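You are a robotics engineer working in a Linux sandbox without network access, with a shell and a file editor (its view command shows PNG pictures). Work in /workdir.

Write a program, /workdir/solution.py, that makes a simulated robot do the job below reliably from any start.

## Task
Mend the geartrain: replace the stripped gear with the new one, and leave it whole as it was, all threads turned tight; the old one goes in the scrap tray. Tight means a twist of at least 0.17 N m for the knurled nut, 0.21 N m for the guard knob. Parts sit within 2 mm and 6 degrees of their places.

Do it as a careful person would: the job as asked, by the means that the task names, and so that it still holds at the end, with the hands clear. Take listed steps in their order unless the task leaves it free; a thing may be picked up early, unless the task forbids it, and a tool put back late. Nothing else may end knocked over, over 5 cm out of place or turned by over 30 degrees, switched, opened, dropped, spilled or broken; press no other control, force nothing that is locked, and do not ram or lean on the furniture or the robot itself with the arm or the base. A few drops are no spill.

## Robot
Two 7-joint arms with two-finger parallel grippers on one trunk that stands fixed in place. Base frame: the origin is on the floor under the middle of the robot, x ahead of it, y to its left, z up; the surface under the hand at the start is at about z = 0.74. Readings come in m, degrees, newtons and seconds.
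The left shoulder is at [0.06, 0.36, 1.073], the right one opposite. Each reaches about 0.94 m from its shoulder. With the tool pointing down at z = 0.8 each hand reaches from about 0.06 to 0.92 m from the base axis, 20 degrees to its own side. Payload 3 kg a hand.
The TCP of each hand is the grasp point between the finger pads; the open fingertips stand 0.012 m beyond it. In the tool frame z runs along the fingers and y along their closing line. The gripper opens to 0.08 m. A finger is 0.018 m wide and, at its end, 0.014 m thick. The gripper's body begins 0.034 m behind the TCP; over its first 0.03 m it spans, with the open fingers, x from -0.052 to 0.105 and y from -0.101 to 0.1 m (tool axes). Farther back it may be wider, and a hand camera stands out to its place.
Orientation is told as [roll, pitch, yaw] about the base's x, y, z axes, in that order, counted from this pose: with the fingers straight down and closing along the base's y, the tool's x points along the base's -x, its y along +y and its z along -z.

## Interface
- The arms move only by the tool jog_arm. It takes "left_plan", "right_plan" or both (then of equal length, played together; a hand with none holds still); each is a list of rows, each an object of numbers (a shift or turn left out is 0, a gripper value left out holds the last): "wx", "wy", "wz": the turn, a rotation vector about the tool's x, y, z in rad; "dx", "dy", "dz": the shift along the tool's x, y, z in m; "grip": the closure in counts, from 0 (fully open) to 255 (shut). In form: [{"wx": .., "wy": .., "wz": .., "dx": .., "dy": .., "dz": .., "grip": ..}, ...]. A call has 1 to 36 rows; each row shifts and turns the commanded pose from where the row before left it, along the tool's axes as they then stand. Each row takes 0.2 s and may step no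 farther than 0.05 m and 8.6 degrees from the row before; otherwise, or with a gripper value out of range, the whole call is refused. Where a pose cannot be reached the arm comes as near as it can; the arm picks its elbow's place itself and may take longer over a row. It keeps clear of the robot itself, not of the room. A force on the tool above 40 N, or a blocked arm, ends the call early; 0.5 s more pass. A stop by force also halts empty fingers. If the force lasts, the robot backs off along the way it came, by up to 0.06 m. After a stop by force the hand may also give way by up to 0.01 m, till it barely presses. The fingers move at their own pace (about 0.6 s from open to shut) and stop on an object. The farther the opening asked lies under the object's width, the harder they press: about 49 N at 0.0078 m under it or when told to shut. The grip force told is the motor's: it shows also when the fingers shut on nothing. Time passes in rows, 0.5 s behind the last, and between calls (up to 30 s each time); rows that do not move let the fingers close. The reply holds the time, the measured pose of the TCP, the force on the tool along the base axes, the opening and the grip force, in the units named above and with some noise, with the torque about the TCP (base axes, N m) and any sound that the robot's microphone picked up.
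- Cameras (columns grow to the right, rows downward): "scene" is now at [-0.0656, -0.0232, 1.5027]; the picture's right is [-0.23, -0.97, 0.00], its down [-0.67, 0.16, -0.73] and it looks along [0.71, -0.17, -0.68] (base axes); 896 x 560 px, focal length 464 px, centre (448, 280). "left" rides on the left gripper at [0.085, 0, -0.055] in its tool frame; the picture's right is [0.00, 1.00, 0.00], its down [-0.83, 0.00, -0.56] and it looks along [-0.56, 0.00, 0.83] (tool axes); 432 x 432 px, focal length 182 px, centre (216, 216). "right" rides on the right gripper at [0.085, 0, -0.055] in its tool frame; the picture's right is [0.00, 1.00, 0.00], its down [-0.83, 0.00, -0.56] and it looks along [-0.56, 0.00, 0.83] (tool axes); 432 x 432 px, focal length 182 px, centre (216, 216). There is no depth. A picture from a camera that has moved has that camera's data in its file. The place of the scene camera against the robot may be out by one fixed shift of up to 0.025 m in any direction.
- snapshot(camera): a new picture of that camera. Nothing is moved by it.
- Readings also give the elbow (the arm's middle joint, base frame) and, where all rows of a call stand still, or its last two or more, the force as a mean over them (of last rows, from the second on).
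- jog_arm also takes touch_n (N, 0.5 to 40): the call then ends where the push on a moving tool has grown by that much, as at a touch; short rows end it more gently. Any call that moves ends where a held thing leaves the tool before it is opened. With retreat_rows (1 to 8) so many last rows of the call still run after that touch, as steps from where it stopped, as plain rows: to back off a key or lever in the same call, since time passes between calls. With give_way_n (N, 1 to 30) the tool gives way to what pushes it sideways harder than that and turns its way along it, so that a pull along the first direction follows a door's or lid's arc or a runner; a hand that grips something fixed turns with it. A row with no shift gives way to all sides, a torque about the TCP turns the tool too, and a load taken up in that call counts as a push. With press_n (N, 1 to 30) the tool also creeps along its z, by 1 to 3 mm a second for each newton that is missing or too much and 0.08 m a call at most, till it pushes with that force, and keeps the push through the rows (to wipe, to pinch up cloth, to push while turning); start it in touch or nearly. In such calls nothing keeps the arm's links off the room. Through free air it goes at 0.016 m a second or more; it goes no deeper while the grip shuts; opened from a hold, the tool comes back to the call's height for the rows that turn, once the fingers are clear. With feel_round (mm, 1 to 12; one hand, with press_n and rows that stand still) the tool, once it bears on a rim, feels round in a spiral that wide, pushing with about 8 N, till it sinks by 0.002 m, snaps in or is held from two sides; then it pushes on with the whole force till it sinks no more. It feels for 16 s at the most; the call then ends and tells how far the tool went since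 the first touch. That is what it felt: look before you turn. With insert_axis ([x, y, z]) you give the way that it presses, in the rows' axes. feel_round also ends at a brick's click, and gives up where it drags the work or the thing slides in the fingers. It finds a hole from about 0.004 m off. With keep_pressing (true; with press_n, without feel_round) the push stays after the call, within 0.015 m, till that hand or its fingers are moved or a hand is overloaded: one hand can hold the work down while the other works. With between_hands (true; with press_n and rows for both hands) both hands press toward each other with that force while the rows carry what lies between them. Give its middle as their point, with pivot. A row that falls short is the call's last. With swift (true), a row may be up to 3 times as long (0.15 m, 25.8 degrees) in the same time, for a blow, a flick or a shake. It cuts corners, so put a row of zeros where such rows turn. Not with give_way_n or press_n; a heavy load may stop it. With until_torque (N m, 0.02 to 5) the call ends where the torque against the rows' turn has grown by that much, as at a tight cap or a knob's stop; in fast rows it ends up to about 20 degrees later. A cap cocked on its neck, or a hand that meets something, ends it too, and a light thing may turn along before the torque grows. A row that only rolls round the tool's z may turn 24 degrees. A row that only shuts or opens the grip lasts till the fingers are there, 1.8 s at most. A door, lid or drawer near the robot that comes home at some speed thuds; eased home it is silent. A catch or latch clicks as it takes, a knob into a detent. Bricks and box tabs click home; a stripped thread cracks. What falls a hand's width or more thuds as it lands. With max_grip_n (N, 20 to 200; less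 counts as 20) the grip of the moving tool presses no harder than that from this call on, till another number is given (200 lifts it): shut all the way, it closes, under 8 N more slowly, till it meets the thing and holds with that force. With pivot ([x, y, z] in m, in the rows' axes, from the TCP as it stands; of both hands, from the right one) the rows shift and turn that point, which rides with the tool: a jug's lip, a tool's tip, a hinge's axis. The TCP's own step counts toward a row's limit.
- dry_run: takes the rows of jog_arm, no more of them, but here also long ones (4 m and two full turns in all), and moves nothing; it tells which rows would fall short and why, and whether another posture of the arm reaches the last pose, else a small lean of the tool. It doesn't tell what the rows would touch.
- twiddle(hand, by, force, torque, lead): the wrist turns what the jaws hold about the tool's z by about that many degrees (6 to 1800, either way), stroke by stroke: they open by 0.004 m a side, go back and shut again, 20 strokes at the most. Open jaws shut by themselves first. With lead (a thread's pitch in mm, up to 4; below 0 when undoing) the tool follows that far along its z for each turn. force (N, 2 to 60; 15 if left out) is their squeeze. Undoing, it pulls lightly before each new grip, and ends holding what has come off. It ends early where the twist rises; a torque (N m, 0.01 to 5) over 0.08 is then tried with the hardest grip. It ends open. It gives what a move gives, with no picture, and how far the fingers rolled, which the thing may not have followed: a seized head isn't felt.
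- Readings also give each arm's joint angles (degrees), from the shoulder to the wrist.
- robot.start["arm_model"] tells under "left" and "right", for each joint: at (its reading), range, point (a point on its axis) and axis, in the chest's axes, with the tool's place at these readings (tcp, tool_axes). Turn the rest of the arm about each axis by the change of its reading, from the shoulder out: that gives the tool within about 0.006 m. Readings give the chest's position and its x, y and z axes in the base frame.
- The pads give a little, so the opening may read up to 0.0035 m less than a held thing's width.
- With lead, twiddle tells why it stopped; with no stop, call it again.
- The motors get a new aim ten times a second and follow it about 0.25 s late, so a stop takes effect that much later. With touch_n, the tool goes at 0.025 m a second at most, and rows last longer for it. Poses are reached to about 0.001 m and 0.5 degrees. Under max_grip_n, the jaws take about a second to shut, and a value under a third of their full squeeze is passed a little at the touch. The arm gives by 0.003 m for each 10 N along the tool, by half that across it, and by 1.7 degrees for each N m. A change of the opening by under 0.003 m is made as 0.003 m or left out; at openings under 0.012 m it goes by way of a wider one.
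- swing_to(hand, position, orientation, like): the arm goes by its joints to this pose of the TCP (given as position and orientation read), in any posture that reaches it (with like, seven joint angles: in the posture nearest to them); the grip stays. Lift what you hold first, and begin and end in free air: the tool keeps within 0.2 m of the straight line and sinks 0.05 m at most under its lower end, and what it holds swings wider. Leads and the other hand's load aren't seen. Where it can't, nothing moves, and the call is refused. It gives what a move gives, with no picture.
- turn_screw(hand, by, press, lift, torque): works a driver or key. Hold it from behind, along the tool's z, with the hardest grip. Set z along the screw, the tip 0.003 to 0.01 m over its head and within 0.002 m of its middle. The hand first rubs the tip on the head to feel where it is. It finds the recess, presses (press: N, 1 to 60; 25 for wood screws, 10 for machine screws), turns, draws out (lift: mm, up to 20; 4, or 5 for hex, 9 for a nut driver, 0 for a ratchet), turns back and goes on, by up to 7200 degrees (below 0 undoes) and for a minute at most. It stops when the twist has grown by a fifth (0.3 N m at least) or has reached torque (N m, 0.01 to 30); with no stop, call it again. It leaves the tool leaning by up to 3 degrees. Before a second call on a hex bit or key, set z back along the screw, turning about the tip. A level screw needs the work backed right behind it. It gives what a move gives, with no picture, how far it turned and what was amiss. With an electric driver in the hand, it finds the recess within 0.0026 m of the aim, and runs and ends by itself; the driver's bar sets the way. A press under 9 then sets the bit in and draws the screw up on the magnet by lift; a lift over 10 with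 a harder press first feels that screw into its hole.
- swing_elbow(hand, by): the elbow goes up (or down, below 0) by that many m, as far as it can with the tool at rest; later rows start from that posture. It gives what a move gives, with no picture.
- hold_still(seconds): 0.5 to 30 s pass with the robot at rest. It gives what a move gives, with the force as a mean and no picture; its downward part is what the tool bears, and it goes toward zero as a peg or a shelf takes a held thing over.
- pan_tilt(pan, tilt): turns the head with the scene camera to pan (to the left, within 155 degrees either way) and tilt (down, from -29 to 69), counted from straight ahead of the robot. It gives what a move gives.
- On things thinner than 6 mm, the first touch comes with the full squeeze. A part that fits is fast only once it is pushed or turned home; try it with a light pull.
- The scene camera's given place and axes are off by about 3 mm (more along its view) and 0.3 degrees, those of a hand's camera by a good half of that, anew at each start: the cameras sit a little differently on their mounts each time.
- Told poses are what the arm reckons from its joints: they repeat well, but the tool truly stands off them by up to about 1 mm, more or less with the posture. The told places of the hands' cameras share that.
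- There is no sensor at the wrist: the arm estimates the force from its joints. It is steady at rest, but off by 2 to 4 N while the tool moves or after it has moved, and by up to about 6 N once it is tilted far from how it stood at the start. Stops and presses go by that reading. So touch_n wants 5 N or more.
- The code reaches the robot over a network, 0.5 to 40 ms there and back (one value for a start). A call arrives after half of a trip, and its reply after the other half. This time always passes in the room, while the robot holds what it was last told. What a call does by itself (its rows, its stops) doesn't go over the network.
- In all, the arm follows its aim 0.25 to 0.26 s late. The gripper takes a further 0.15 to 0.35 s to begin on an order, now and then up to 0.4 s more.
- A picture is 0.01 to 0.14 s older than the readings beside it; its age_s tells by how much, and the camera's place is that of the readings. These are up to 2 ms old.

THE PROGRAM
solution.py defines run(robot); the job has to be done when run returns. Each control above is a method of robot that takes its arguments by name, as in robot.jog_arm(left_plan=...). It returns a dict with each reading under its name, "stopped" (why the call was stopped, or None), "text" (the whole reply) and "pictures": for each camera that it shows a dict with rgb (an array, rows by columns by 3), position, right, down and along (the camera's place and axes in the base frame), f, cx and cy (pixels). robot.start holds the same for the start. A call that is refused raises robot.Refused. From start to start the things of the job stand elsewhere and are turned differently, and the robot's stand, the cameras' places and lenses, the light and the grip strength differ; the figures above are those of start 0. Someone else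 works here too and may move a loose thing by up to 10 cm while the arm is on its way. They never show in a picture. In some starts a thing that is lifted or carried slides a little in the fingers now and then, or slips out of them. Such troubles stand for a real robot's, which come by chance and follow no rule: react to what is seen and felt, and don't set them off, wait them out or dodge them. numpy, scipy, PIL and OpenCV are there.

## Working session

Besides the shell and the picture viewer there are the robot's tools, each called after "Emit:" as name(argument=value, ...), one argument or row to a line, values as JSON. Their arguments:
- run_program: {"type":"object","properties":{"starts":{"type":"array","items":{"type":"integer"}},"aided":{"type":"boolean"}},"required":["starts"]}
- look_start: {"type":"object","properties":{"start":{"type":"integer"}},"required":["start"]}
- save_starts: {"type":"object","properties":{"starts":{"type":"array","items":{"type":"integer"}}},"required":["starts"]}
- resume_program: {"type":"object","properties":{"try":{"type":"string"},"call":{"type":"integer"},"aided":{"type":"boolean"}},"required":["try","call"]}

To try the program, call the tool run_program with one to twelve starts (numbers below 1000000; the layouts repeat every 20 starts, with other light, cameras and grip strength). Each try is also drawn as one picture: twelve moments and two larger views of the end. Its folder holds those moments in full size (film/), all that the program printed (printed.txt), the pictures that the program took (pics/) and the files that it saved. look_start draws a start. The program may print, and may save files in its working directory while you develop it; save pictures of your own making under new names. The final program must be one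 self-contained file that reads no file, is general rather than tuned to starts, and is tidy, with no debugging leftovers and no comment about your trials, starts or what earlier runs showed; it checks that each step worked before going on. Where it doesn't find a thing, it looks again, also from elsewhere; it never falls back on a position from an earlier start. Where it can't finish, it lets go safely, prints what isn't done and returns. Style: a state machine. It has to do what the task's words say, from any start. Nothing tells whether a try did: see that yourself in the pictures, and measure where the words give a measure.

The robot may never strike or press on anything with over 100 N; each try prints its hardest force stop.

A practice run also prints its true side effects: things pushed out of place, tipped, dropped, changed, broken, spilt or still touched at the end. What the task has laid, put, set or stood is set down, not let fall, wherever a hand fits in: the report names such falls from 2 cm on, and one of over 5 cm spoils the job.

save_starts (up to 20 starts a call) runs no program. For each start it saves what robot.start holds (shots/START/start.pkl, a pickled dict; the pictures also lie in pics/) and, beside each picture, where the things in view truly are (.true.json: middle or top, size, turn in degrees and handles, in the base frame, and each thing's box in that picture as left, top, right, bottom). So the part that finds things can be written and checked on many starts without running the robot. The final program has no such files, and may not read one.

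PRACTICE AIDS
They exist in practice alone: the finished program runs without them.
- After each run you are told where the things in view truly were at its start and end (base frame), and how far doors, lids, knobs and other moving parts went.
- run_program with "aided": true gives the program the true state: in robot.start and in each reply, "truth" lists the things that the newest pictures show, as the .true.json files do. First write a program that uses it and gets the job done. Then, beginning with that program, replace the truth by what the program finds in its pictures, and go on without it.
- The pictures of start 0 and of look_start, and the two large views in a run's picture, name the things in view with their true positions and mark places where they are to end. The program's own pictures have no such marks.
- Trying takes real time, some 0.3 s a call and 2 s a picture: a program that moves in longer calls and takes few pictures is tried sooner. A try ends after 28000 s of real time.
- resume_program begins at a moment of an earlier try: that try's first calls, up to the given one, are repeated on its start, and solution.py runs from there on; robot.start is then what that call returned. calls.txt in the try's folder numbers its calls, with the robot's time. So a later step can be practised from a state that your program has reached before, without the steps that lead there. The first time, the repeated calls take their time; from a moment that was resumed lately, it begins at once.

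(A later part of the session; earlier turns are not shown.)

```bash
cd /workdir && cat build.sh && wc -l part*.py && cat part1.py
```

```text
cat part1.py part1b.py part2.py part3.py > core.py; cat core.py "$@" > solution.py; python3 -c "import ast;ast.parse(open('solution.py').read())"
  409 part1.py
  201 part1b.py
  438 part2.py
  726 part3.py
 1774 total
"""Mend the geartrain: take it apart, swap the stripped gear for the new one, and screw it together again.

The right hand does the work, guided by its own camera. A state machine takes each part through one errand
(park it, scrap it or fit it) and goes back to looking for the part whenever it is not where it should be.
Lengths are in metres and angles in degrees.
"""
import functools
import itertools
from dataclasses import dataclass
from enum import Enum, auto

import cv2
import numpy as np
from scipy import ndimage, optimize
from scipy.spatial.transform import Rotation


@dataclass(frozen=True)
class Kind:
    """Shape of a part. Its top face is a ring from bore to rim; it is gripped with the TCP `hold` above its foot.

    A round part is a stack of drums (radius, bottom, top).
    """
    height: float
    radius: float
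    rim: float
    bore: float
    width: float
    hold: float
    drums: tuple = ()


KNOB = Kind(height=0.019, radius=0.015, rim=0.0128, bore=0.0041, width=0.0288, hold=0.015,
            drums=((0.009, 0, 0.006), (0.0142, 0.006, 0.018)))
NUT = Kind(height=0.013, radius=0.012, rim=0.0111, bore=0.0043, width=0.0217, hold=0.014, drums=((0.0113, 0, 0.013),))
COLLAR = Kind(height=0.008, radius=0.012, rim=0.0120, bore=0.0043, width=0.0229, hold=0.0138, drums=((0.012, 0, 0.008),))
GEAR = Kind(height=0.022, radius=0.028, rim=0.0128, bore=0.0069, width=0.0253, hold=0.025,
            drums=((0.026, 0, 0.010), (0.0128, 0.010, 0.022)))
GUARD = Kind(height=0.005, radius=0.029, rim=0.0290, bore=0.0048, width=0.0136, hold=0.020)

# The geartrain. Heights count from the table.
PLATE_HALF, PLATE_TOP = (0.124, 0.045), 0.016
GUARD_HALF, HANDLE_HALF, HANDLE_TOP = (0.113, 0.0287), (0.021, 0.008), 0.027
POST_OFFSET, POST_TOP, SHAFT_TOP = 0.096, 0.091, 0.061
SEAT = {GEAR: 0.020, COLLAR: 0.042, NUT: 0.050, GUARD: 0.075, KNOB: 0.080}
TEETH, TEETH_TOP, PITCH_RADIUS_PER_TOOTH = 26, 0.010, 0.001
THREAD_PITCH, THREAD_LENGTH = 0.00125, 0.0075
TRAY_HALF, TRAY_TOP, TRAY_FLOOR = (0.06, 0.05), 0.028, 0.004

# Parts are carried along a lane in front of the geartrain, and parked in a row in front of that.
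LANE, PARKING_ROW = 0.08, 0.165

# A lost part is looked for in cubes of the size TILE, and taken with the fingers GRIP_ROOM wider than it is.
TILE, GRIP_ROOM = 0.021, 0.014

# The robot.
TABLE_GUESS = 0.74
SHOULDER, SHOULDER_HEIGHT = np.array([0.06, -0.36]), 1.073
REACH, WRIST_LENGTH = 0.79, 0.23
LEFT_HAND_REST = (0.42, 0.42, 1.12)
UP, TOOL_DOWN, UPRIGHT = np.array([0.0, 0.0, 1.0]), np.diag([-1.0, 1.0, -1.0]), (0.0, 0.0)
FINGER_TIP, PALM, FULL_OPENING = 0.0124, 0.034, 0.08
CAMERA_AXES = ('right', 'down', 'along')
ROWS_ABOVE_FINGERS, ROWS_ABOVE_PALM = 262, 362


class Trouble(Exception):
    """A step did not work out and has to be tried anew."""


class Dropped(Trouble):
    """The part left the fingers."""


class GiveUp(Exception):
    """The job cannot be finished."""


# ---------------------------------------------------------------------------------------------- geometry

def unit(angle):
    return np.array([np.cos(np.radians(angle)), np.sin(np.radians(angle))])


def bearing(vector):
    return np.degrees(np.arctan2(vector[1], vector[0]))


def distance(a, b):
    return float(np.linalg.norm(np.subtract(a, b)))


def wrap(angle, period=360.0):
    return (angle + period / 2) % period - period / 2


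def placed(local, centre, angle):
    """Points of a frame that stands at `centre`, turned by `angle`."""
    return np.asarray(centre) + np.asarray(local) @ np.array([unit(angle), unit(angle + 90)])


def grid(centre, half, step):
    ticks = np.arange(-round(half / step), round(half / step) + 1) * step
    return np.dstack(np.meshgrid(centre[0] + ticks, centre[1] + ticks, indexing='ij'))


def polar(centre, radii, count=72):
    return np.asarray(centre) + np.multiply.outer(radii, unit(np.arange(count) * 360 / count).T)


def cube(half, step):
    ticks = np.arange(-round(half / step), round(half / step) + 1) * step
    return np.stack(np.meshgrid(ticks, ticks, ticks), -1).reshape(-1, 3)


def sphere(count):
    """Directions spread evenly, from straight up to straight down."""
    z = 1 - (2 * np.arange(count) + 1) / count
    return np.c_[np.sqrt(1 - z ** 2)[:, None] * unit(137.508 * np.arange(count)).T, z]


def normalised(vectors):
    return vectors / np.linalg.norm(vectors, axis=-1, keepdims=True)


def frames_about(axes, toward):
    """Rotations whose z axes are the given ones, with x as near to `toward` as can be."""
    across = normalised(np.cross(axes, np.add(toward, 1e-6)))
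    return np.stack([np.cross(across, axes), across, axes], -1)


def slab(centre, angle, half, top):
    """Points that cover the top of a box."""
    along, across = (np.linspace(-h, h, int(h / 0.003) + 2) for h in half)
    points = placed(np.dstack(np.meshgrid(along, across)).reshape(-1, 2), centre, angle)
    return np.c_[points, np.full(len(points), top)]


def disc(centre, radius, top):
    """Points that cover the top of a cylinder."""
    points = polar(centre, np.array([radius / 2, radius]), 24).reshape(-1, 2)
    return np.c_[points, np.full(len(points), top)]


def wrist_range(xy):
    """The yaws that the wrist takes with ease over a place."""
    outward = bearing(xy - SHOULDER)
    return outward - 80, outward + 140


def lean_at(xy):
    """How far (rad) the tool has to lean outward to reach a place."""
    return float(np.clip((distance(xy, SHOULDER) - REACH) / 0.19, 0, 0.6))


def leaning(xy):
    return Rotation.from_rotvec(np.r_[lean_at(xy) * unit(bearing(xy - SHOULDER) - 90), 0.0]).as_matrix()


def read_axes(orientation):
    return Rotation.from_euler('xyz', orientation, degrees=True).as_matrix() @ TOOL_DOWN


def tool_axes(xy, yaw, slant=UPRIGHT):
    """The tool's axes over a place; `slant` is its roll and pitch."""
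    return leaning(xy) @ read_axes((*slant, yaw))


def attitude(xy, axes):
    """The yaw and the slant that give these axes over a place."""
    *slant, yaw = Rotation.from_matrix(leaning(xy).T @ axes @ TOOL_DOWN).as_euler('xyz', degrees=True)
    middle = np.mean(wrist_range(xy))
    return middle + wrap(yaw - middle), tuple(slant) if np.hypot(*slant) > 3 else UPRIGHT


def wrist_strain(xy, axes):
    """How far a pose turns the wrist beyond its easy range."""
    yaw = attitude(xy, axes)[0]
    return abs(yaw - np.clip(yaw, *wrist_range(xy)))


@functools.cache
def hand_body():
    """Points under the gripper's body, with a margin, and round the wrist, in the tool's axes."""
    palm = slab((0.0265, 0), 0, (0.0785, 0.101), 0.004 - PALM)
    return np.vstack([palm] + [disc((0, 0), 0.06, -back) for back in np.linspace(0.08, WRIST_LENGTH, 6)])


def hand_points(opening):
    tips = itertools.product((-0.009, 0.009), np.outer((-1, 1), opening / 2 + np.array([0, 0.014])).flat, [FINGER_TIP])
    return np.vstack([*tips, hand_body()])


def depth_below(points, axes):
    """How far points of a frame reach below its origin, for one set of axes or several."""
    return -(axes[..., 2, :] @ points.T).min(-1)


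def clearance(obstacles, position, axes, opening, width=0.0):
    """Room between obstacle points and the hand, whose fingers close to `width`; room ahead of it counts fourfold."""
    x, y, z = ((obstacles - position) @ axes).T
    thickness = np.interp(z, (-PALM, FINGER_TIP), (0.026, 0.014))
    fingers = np.max([abs(x) - 0.0105, abs(y) - opening / 2 - thickness, 4 * (z - FINGER_TIP)], axis=0)
    fingers[abs(y) < width / 2] = np.inf
    palm = np.max([abs(x) - 0.052, abs(y) - 0.101, 4 * (z + PALM)], axis=0)
    camera = np.max([-x, x - 0.105, abs(y) - 0.022, 4 * (z + PALM)], axis=0)
    return min(fingers.min(), palm.min(), camera.min())


@functools.cache
def body_points(kind):
    """Points on a part's edges, about the middle of its body."""
    if kind is GUARD:
        faces = [slab((0, 0), 0, half, z) for half, z in ((GUARD_HALF, 0), (GUARD_HALF, GUARD.height), (HANDLE_HALF, HANDLE_TOP))]
    else:
        faces = [disc((0, 0), radius, z) for radius, *ends in kind.drums for z in ends]
    return np.vstack(faces) - kind.height / 2 * UP


def robust_solve(matrix, values, weights, scale=0.0003):
    """Weighted least squares that discounts outliers; gives the solution and the residuals."""
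    trust = weights
    for _ in range(6):
        solution = np.linalg.lstsq(matrix * trust[:, None], values * trust, rcond=None)[0]
        residuals = matrix @ solution - values
        trust = weights / np.hypot(1, residuals / scale)
    return solution, residuals


# ------------------------------------------------------------------------------------------------ vision

class View:
    """A picture with its camera. `mount` corrects the camera's place and axes, `white` its colour cast."""

    def __init__(self, picture, mount=np.zeros(6), white=np.ones(3), rows=None):
        axes = np.array([picture[key] for key in CAMERA_AXES], float)
        self.picture = picture
        self.position = np.array(picture['position'], float) + mount[:3] @ axes
        self.axes = Rotation.from_rotvec(mount[3:]).as_matrix() @ axes
        self.focal = picture['f']
        self.middle = np.array([picture['cx'], picture['cy']]) - 0.5
        self.white = white
        self.rows = rows or len(picture['rgb'])

    def pixel(self, points):
        ahead = (np.asarray(points) - self.position) @ self.axes.T
        return self.focal * ahead[..., :2] / np.maximum(ahead[..., 2:], 1e-3) + self.middle

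    def on_level(self, pixel, z):
        ray = np.r_[(pixel - self.middle) / self.focal, 1.0] @ self.axes
        return self.position[:2] + ray[:2] * (z - self.position[2]) / ray[2]

    def sample(self, xy, z):
        """Colours at a 2-D array of places on the level z, and which of them the picture shows."""
        rgb = np.asarray(self.picture['rgb'], np.float32)
        pixels = self.pixel(np.dstack([xy, np.full(xy.shape[:2], z)])).astype(np.float32)
        seen = ((pixels >= 1) & (pixels < (rgb.shape[1] - 2, self.rows - 2))).all(-1)
        colours = cv2.remap(rgb, pixels.clip(-10, 2000), None, cv2.INTER_CUBIC, borderMode=cv2.BORDER_REPLICATE)
        return (colours.clip(0, 255) / self.white).astype(np.float32), seen

    def colour(self, centre, radii, z):
        return np.median(self.sample(polar(centre, np.array(radii)), z)[0].reshape(-1, 3), axis=0)


def redness(rgb):
    return np.log((rgb[..., 0] + 10) / (rgb[..., 1] + 10))


def yellowness(rgb):
    return np.log((np.minimum(rgb[..., 0], rgb[..., 1]) + 10) / (rgb[..., 2] + 10))


def blobs(mask, xy):
    """The connected patches of a mask as arrays of places, largest first."""
    labels, _ = ndimage.label(ndimage.binary_opening(mask))
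    sizes = np.bincount(labels.ravel())[1:]
    return [xy[labels == k + 1] for k in np.argsort(-sizes)[:5]]


def bounding_box(points):
    """Centre, direction of the long side, and half sizes of the smallest rectangle round the points."""
    centre, size, angle = cv2.minAreaRect((points * 1000).astype(np.float32))
    return np.array(centre) / 1000, wrap(angle + 90 * (size[0] < size[1]), 180), np.sort(size)[::-1] / 2000


def balanced(view, centre, half, z):
    """The colour cast of a camera, taking the table round `centre` for grey."""
    rgb, seen = view.sample(grid(centre, half, 0.005), z)
    typical = np.exp(np.median(np.log(rgb[seen] + 1) - np.log(rgb[seen] + 1).mean(-1, keepdims=True), axis=0))
    return view.white * typical


def geartrain_guesses(view, table):
    """Middles of the green and yellow patches on the table that are about as large as the geartrain."""
    step = 0.004
    xy = grid((0.65, -0.1), 0.55, step)
    rgb, seen = view.sample(xy, table + 0.04)
    green = (redness(rgb) < -0.2) & (rgb[..., 1] > rgb[..., 2])
    olive = (yellowness(rgb) > 0.45) & (redness(rgb) < 0.25)
    patches = blobs(ndimage.binary_closing((green | olive) & seen & (xy[..., 0] > 0.3), iterations=2), xy)
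    return [bounding_box(patch)[0] for patch in patches if 0.006 < len(patch) * step ** 2 < 0.08]


def find_rings(view, kind, centre, z, reach, least=0.3):
    """Places within reach where the level z shows the two circles of a part's top face, as (score, xy), best first."""
    step = 0.0006 if reach < 0.05 else 0.0008
    xy = grid(centre, reach + kind.rim + 0.004, step)
    rgb, seen = view.sample(xy, z)
    gx, gy = np.gradient(cv2.GaussianBlur(np.log(rgb + 15), (0, 0), 0.0005 / step), step * 1000, axis=(0, 1))
    energy = (gx ** 2 + gy ** 2).sum(-1)
    scale = seen / (energy + 0.0027)
    offset = grid((0, 0), kind.rim + 0.003, step)
    radius, angle = np.hypot(offset[..., 0], offset[..., 1]), np.arctan2(offset[..., 1], offset[..., 0])

    def band(middle, width):
        weights = np.exp(-0.5 * ((radius - middle) / width) ** 2)
        return weights / weights.sum()

    def gather(field, kernel):
        return cv2.filter2D((field * scale).astype(np.float32), -1, kernel.astype(np.float32))

    circles = (band(kind.bore, 0.0005) + band(kind.rim, 0.0006)) / 2
    face = band((kind.bore + kind.rim) / 2, (kind.rim - kind.bore) / 10)
    score = (gather((gx ** 2 - gy ** 2).sum(-1), circles * np.cos(2 * angle))
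             + gather(2 * (gx * gy).sum(-1), circles * np.sin(2 * angle)) - gather(energy, face) / 4)
    peaks = (score == cv2.dilate(score, np.ones((13, 13), np.uint8))) & (score > least)
    peaks &= np.linalg.norm(xy - centre, axis=-1) < reach
    return sorted(zip(score[peaks].tolist(), xy[peaks]), key=lambda peak: -peak[0])[:12]


def fit_ring(view, kind, centre, z):
    """The exact middle of a part's top face, from the edges of its bore and rim."""
    count = 72
    outward = unit(np.arange(count) * 360 / count).T
    offsets = np.linspace(-0.0022, 0.0022, 45)
    for _ in range(3):
        matrix, values, weights = [], [], []
        for radius, which in ((kind.bore, (1, 0)), (kind.rim, (0, 1))):
            rgb, seen = view.sample(polar(centre, radius + offsets, count), z)
            slope = ndimage.gaussian_filter(np.sqrt(rgb), (3, 0.7, 0), order=(1, 0, 0), mode=('nearest', 'wrap', 'nearest'))
            slope = np.linalg.norm(slope, axis=-1) * seen * np.exp(-0.5 * (offsets[:, None] / 0.002) ** 2)
            fluted = kind is KNOB and radius == kind.rim
            matrix.append(np.c_[outward, np.tile(which, (count, 1))])
            values.append(offsets[slope.argmax(0)])
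            weights.append(np.minimum(slope.max(0) / (np.median(slope.max(0)) + 1e-6), 1) * (0.3 if fluted else 1))
        centre = centre + robust_solve(np.vstack(matrix), np.concatenate(values), np.concatenate(weights))[0][:2]
    return centre


def find_teeth(view, centre, z, count):
    """Direction of a tooth, and how plainly (0 to 1) a gear with that many teeth shows."""
    samples = 10 * count
    radii = count * PITCH_RADIUS_PER_TOOTH + np.array([-0.0045, -0.0035, -0.0008, 0, 0.0008])
    rgb, seen = view.sample(polar(centre, radii, samples), z)
    rgb = np.log(rgb + 15)
    face = ndimage.uniform_filter1d(rgb[:2].mean(0), 10, axis=0, mode='wrap')
    gaps = np.linalg.norm(rgb[2:].mean(0) - face, axis=-1)
    gaps -= ndimage.uniform_filter1d(gaps, 10, mode='wrap')
    gaps *= seen.all(0) / np.sqrt(ndimage.uniform_filter1d(gaps ** 2, 20, mode='wrap').clip(0) + 0.0004)
    wave = -np.sqrt(2) * np.mean(gaps * np.exp(2j * np.pi * count * np.arange(samples) / samples))
    return np.degrees(np.angle(wave)) / count, abs(wave)


def fit_guard(view, centre, angle, z):
    """Middle, direction and excess half width of the guard, from its long edges and the hole nearest the camera."""
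    side = 1 if (view.position[:2] - centre) @ unit(angle) > 0 else -1
    along = side * np.linspace(0.015, 0.095, 24)
    ring = unit(np.arange(24) * 15).T
    points = np.vstack([np.c_[along, np.full(24, GUARD_HALF[1])], np.c_[along, np.full(24, -GUARD_HALF[1])],
                        (side * POST_OFFSET, 0) + GUARD.bore * ring])
    normals = np.vstack([np.tile((0, 1), (24, 1)), np.tile((0, -1), (24, 1)), -ring])
    hole = np.arange(72) >= 48
    matrix = np.c_[normals, points[:, 0] * normals[:, 1] - points[:, 1] * normals[:, 0], ~hole, hole]
    for span in (0.006, 0.004, 0.003, 0.003):
        offsets = np.arange(-span, span, 0.0001)
        rgb, seen = view.sample(placed(points + np.multiply.outer(offsets, normals), centre, angle), z)
        fall = -ndimage.gaussian_filter1d(yellowness(rgb), 4, axis=0, order=1) * seen
        plain = fall.max(0) > 0.006
        shift, residuals = robust_solve(matrix, offsets[fall.argmax(0)], plain + 1e-3, span / 8)
        centre, angle = placed(shift[:2], centre, angle), angle + np.degrees(shift[2])
    agreed = plain & (abs(residuals) < 0.0007)
    if agreed[hole].mean() < 0.6 or min(agreed[:24].mean(), agreed[24:48].mean()) < 0.5:
        return None
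    return centre, angle, shift[3]


def find_box(view, tint, least, half, centre, z, tolerance):
    """Middle and direction of a coloured rectangle of known size on the level z, or None."""
    xy = grid(centre, 0.3, 0.0015)
    rgb, seen = view.sample(xy, z)
    for patch in blobs((tint(rgb) > least) & seen, xy):
        middle, angle, size = bounding_box(patch)
        if np.all(abs(size - half) < tolerance) and len(patch) * 0.0015 ** 2 > 2 * half[0] * half[1]:
            return middle, angle
    return None


def large_patches(mask, least):
    labels, _ = ndimage.label(mask)
    return mask & (np.bincount(labels.ravel())[labels] >= least)


def bare_table(view, xy, z):
    """Which places show smooth, grey table top, and which the picture shows at all."""
    rgb, seen = view.sample(xy, z)
    log = cv2.GaussianBlur(np.log(rgb + 15), (0, 0), 1.0)
    rough = np.linalg.norm(np.gradient(log, axis=(0, 1)), axis=(0, 3)) > 0.045
    tinted = np.ptp(cv2.GaussianBlur(log, (0, 0), 1.5), axis=-1) > 0.09
    return seen & ~rough & ~tinted, seen
```

```bash
cd /workdir && cat part1b.py
```

```text
# ------------------------------------------------------------------------------- parts in any attitude

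@dataclass
class Pose:
    """How a part lies: the middle of its body, its own axes as columns, and how plainly it showed."""
    centre: np.ndarray
    axes: np.ndarray
    score: float = 1.0

    @property
    def tilt(self):
        return np.degrees(np.arccos(np.clip(self.axes[2, 2], -1, 1)))

    @property
    def flat(self):
        return abs(self.tilt - 90) > 78

    def points(self, kind):
        return self.centre + body_points(kind) @ self.axes.T

    def seen_from(self, position, axes):
        return Pose((self.centre - position) @ axes, axes.T @ self.axes)


def edge_field(view, spread):
    """The picture's edges at twice its size, as complex numbers of twice their direction."""
    rgb = cv2.resize(np.asarray(view.picture['rgb'], np.float32), None, fx=2, fy=2, interpolation=cv2.INTER_CUBIC)
    gy, gx = np.gradient(cv2.GaussianBlur(np.log(rgb.clip(0) + 15), (0, 0), 1.0), 0.5, axis=(0, 1))
    field = ((gx + 1j * gy) ** 2).sum(-1) / ((gx ** 2 + gy ** 2).sum(-1) + 0.002)
    field[2 * view.rows:] = 0
    return (ndimage.gaussian_filter(field.real, spread) + 1j * ndimage.gaussian_filter(field.imag, spread)).astype(np.complex64)


def edge_pieces(kind):
    """Both ends of short pieces of a round part's edges, for a viewer who looks along its x-z plane."""
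    def circle(radius, z, count):
        points = np.c_[polar((0, 0), radius, count), np.full(count, z)]
        return np.stack([points, np.roll(points, -1, 0)], 1)

    pieces = [circle(kind.bore, z, 10) for z in (0, kind.height)]
    for radius, bottom, top in kind.drums:
        if radius > 2 * kind.rim:
            pieces += [circle(radius, z, 30)[:, :1] * ((0.93, 0.93, 1), (1.07, 1.07, 1)) for z in (bottom, top)]
        else:
            flanks = [np.c_[np.zeros(4), np.full(4, side), np.linspace(bottom, top, 4)] for side in (radius, -radius)]
            pieces += [circle(radius, z, 20) for z in (bottom, top)] + [np.stack([f[:-1], f[1:]], 1) for f in flanks]
    return np.vstack(pieces)


def outlines(kind, centre, axes, camera):
    """The edge pieces of a round part at `centre` for each of the axes, and which of them the camera sees."""
    pieces, sight = edge_pieces(kind), normalised(camera - centre)
    frames = frames_about(axes, sight)
    rays = pieces.mean(1)[None, :, None] + (sight @ frames)[:, None, None] * np.arange(0.001, 0.04, 0.0025)[:, None]
    reach, z = np.hypot(rays[..., 0], rays[..., 1]), rays[..., 2]
    hidden = [(reach < radius + (0.0027 if radius > 2 * kind.rim else -0.0003)) & (z > bottom + 0.0001) & (z < top - 0.0001)
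              for radius, bottom, top in kind.drums]
    return centre + np.einsum('pek,ajk->apej', pieces - (0, 0, kind.height / 2), frames), ~np.any(hidden, axis=(0, 3))


def agreement(views, fields, kind, centre, axes, shifts):
    """How well the pictures' edges follow a round part's outline, for each of the axes and each shift of its centre."""
    total, lengths = 0, 0
    for view, field in zip(views, fields):
        ends, shown = outlines(kind, centre, axes, view.position)
        pixels = 2 * view.pixel(ends) + 0.5
        run = (pixels[:, :, 1] - pixels[:, :, 0]) @ (1, 1j) + 1e-9
        length = abs(run) * distance(view.position, centre) * shown
        weights = (-(run.conj() / abs(run)) ** 2 * length).astype(np.complex64)
        index = (np.round(pixels.mean(2)) @ (1, field.shape[1])).astype(np.int32)
        moved = (np.round(2 * (view.pixel(centre + shifts) - view.pixel(centre))) @ (1, field.shape[1])).astype(np.int32)
        total = total + (weights[:, None] @ field.take(index[:, :, None] + moved, mode='clip'))[:, 0].real
        lengths = lengths + length.sum(1)[:, None]
    return total / np.sqrt(lengths * lengths.mean())


def find_round_poses(views, kind, tiles, known, table):
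    """The likeliest poses of a round part within the tiles, above the table and off the known places, best first."""
    coarse, fine = ([edge_field(view, spread) for view in views] for spread in (2.0, 0.8))
    busy = np.sort([ndimage.map_coordinates(ndimage.maximum_filter(abs(field), 25), 2 * view.pixel(tiles).T[::-1], order=0)
                    for view, field in zip(views, coarse)], axis=0)[1]
    axes, shifts, guesses = sphere(100)[:50 * len(kind.drums)], cube(TILE / 2 - 0.0015, 0.003), []
    depths = depth_below(body_points(kind), frames_about(axes, UP))
    for tile in tiles[busy > 0.4]:
        scores = agreement(views, coarse, kind, tile, axes, shifts)
        scores[depths[:, None] > tile[2] + shifts[:, 2] - table + 0.004] = -1
        scores[:, np.linalg.norm((tile + shifts)[:, None] - known, axis=-1).min(1) < 0.009] = -1
        for _ in range(2):
            i, j = np.unravel_index(scores.argmax(), scores.shape)
            guesses.append((scores[i, j], tile + shifts[j], axes[i]))
            scores[axes @ axes[i] > 0.5] = -1
    poses = []
    for _, centre, axis in sorted(guesses, key=lambda guess: -guess[0])[:30]:
        for step, spread, fields in ((0.0012, 0.25, coarse), (0.0008, 0.15, fine), (0.0004, 0.06, fine)):
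            axes, shifts = normalised(axis + spread * np.vstack([np.zeros(3), sphere(24)])), cube(2 * step, step)
            scores = agreement(views, fields, kind, centre, axes, shifts)
            i, j = np.unravel_index(scores.argmax(), scores.shape)
            centre, axis = centre + shifts[j], axes[i]
        if np.linalg.norm(centre - known, axis=1).min() > 0.006:
            poses.append(Pose(centre, frames_about(-axis if len(kind.drums) == 1 and axis[2] < 0 else axis, UP), scores.max()))
    return sorted(poses, key=lambda pose: -pose.score)


def body_colour(views, kind, pose):
    """The typical colour of a round part, and its brightness against the pictures as a whole."""
    points = pose.centre + np.c_[polar((0, 0), 0.7 * kind.rim, 16), np.zeros(16)] @ pose.axes.T
    colours = [cv2.remap(np.asarray(view.picture['rgb'], np.float32), view.pixel(points)[None].astype(np.float32), None,
                         cv2.INTER_LINEAR)[0] / view.white for view in views]
    colour = np.median(np.vstack(colours), axis=0)
    return colour, colour.mean() / np.median([view.picture['rgb'][:view.rows] for view in views])


def yellow_patches(views, near, z):
    """Middles and directions of the large patches on the level z that most of the views show yellow."""
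    xy = grid(near, 0.27, 0.003)
    yellow = np.mean([(yellowness(rgb) > 0.2) & seen for rgb, seen in (view.sample(xy, z) for view in views)], axis=0) > 0.4
    return [bounding_box(patch)[:2] for patch in blobs(yellow, xy) if len(patch) > 150]


def find_guard_pose(views, centre, angle):
    """The pose that best lays the guard's plate over the pale yellow of the pictures and its handle over the deep yellow."""
    def rim(grown):
        length, width = np.add(GUARD_HALF, grown)
        return [(side * x, side * y, 0) for side in (-1, 1) for x, y in
                [(x, width) for x in np.linspace(-0.1, 0.1, 12)] + [(length, y) for y in np.linspace(-0.018, 0.018, 4)]]

    handle = [(x, y, z) for x in (-0.018, 0, 0.018) for y in (-0.005, 0.005) for z in (0.0065, 0.0215)]
    groups = ((rim(-0.003), 0.35, 0), (rim(-0.014), 0.15, 0), (rim(0.005), -0.25, 0), (handle, 0.25, 1))
    points = np.vstack([group for group, _, _ in groups])
    weights, layers = np.vstack([[(weight / len(group), layer)] * len(group) for group, weight, layer in groups]).T
    masks = []
    for view in views:
        tint = cv2.GaussianBlur(yellowness(view.picture['rgb'][:view.rows] / view.white), (0, 0), 1.0)
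        masks.append(np.clip([(tint - 0.15) / 0.1, (tint - 0.85) / 0.2], -1, 1))

    def turned(tries):
        return Rotation.from_euler('xyz', tries[..., 3:], degrees=True).as_matrix()

    def overlap(tries):
        world = tries[:, None, :3] + points @ turned(tries).transpose(0, 2, 1)
        return np.mean([ndimage.map_coordinates(mask, np.broadcast_arrays(layers, *np.moveaxis(view.pixel(world), -1, 0)[::-1]),
                                                order=1) @ weights for view, mask in zip(views, masks)], axis=0)

    random, poses = np.random.default_rng(0), []
    for roll in range(-135, 181, 45):
        best = np.r_[centre, roll, 0, angle][None]
        for spread in np.geomspace(1, 0.02, 25):
            steps = spread * random.normal(size=(200, 6)) * (0.025, 0.025, 0.025, 25, 12, 15)
            tries = np.vstack([best, random.choice(best, 200) + steps])
            scores = overlap(tries)
            best = tries[np.argsort(-scores)[:10]]
        poses.append(Pose(best[0, :3], turned(best[0]), scores.max()))
    return max(poses, key=lambda pose: pose.score)


def grips(kind, pose, facing):
    """The ways to grip a part, as (middle, closing line, width, skew); a skew grip turns the part as the fingers close."""
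    along, across, axis = pose.axes.T
    if kind is GUARD:
        handle = pose.centre + HANDLE_TOP / 2 * axis
        ways = [(handle, across, 2 * HANDLE_HALF[1], 0), (handle, along, 2 * HANDLE_HALF[0], 0)]
        if abs(axis[2]) < 0.82:
            upper_edge = pose.centre + np.sign(across[2]) * (GUARD_HALF[1] - 0.004) * across
            rise = np.clip(axis[2], -0.42, 0.42)
            ways.append((upper_edge, np.r_[normalised(axis[:2]) * np.sqrt(1 - rise ** 2), rise], 0.014, 0.1))
    else:
        lines = [np.r_[unit(facing + turn), 0] for turn in range(0, 180, 5)]
        lines += [line for line in unit(np.arange(0, 180, 10)).T @ (along, across) if abs(line[2]) > 0.1]
        ways = []
        for (radius, bottom, top), line in itertools.product([drum for drum in kind.drums if drum[0] > 0.01], lines):
            middle = pose.centre + (bottom + top - kind.height) / 2 * axis
            points = pose.points(kind)
            if radius < max(kind.drums)[0]:
                points = points[(points - middle) @ axis > (bottom - top) / 2 + 0.001]
            span, slant = (points - middle) @ line, abs(line @ axis)
            ways.append((middle + (span.max() + span.min()) / 2 * line, line, np.ptp(span), min(slant, np.sqrt(1 - slant ** 2))))
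    return [(middle, side * line, *rest) for middle, line, *rest in ways for side in (1, -1) if abs(line[2]) < 0.45]


@functools.cache
def release_slants():
    """Slants of the tool, its axes at each, and how far the shut hand then reaches below its TCP."""
    slants = np.array(list(itertools.product(range(-30, 31, 10), range(-35, 61, 5))), float)
    axes = read_axes(np.c_[slants, np.zeros(len(slants))])
    return slants, axes, depth_below(hand_points(0.0), axes)


def releases(kind, held):
    """Ways to let go of a part that lies in the hand as `held`: (cost, slant, height of the TCP), best first.

    The part is to end upright or near enough to settle so; the hand's body limits how low a slanted hand can go.
    """
    slants, axes, hand_depths = release_slants()
    tilts = np.degrees(np.arccos(np.clip(axes[:, 2] @ held.axes[:, 2], -1, 1)))
    depths = depth_below(held.points(kind), axes)
    falls = np.maximum(0.0, hand_depths + 0.001 - depths)
    heights = depths + falls + axes[:, 2] @ held.centre
    costs = np.maximum(tilts - 25, 0) + 0.3 * tilts + 600 * heights + abs(slants) @ (0.4, 0.05)
    return [(costs[k], slants[k], depths[k] + falls[k]) for k in np.argsort(costs)[:30] if falls[k] < 0.012]
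```

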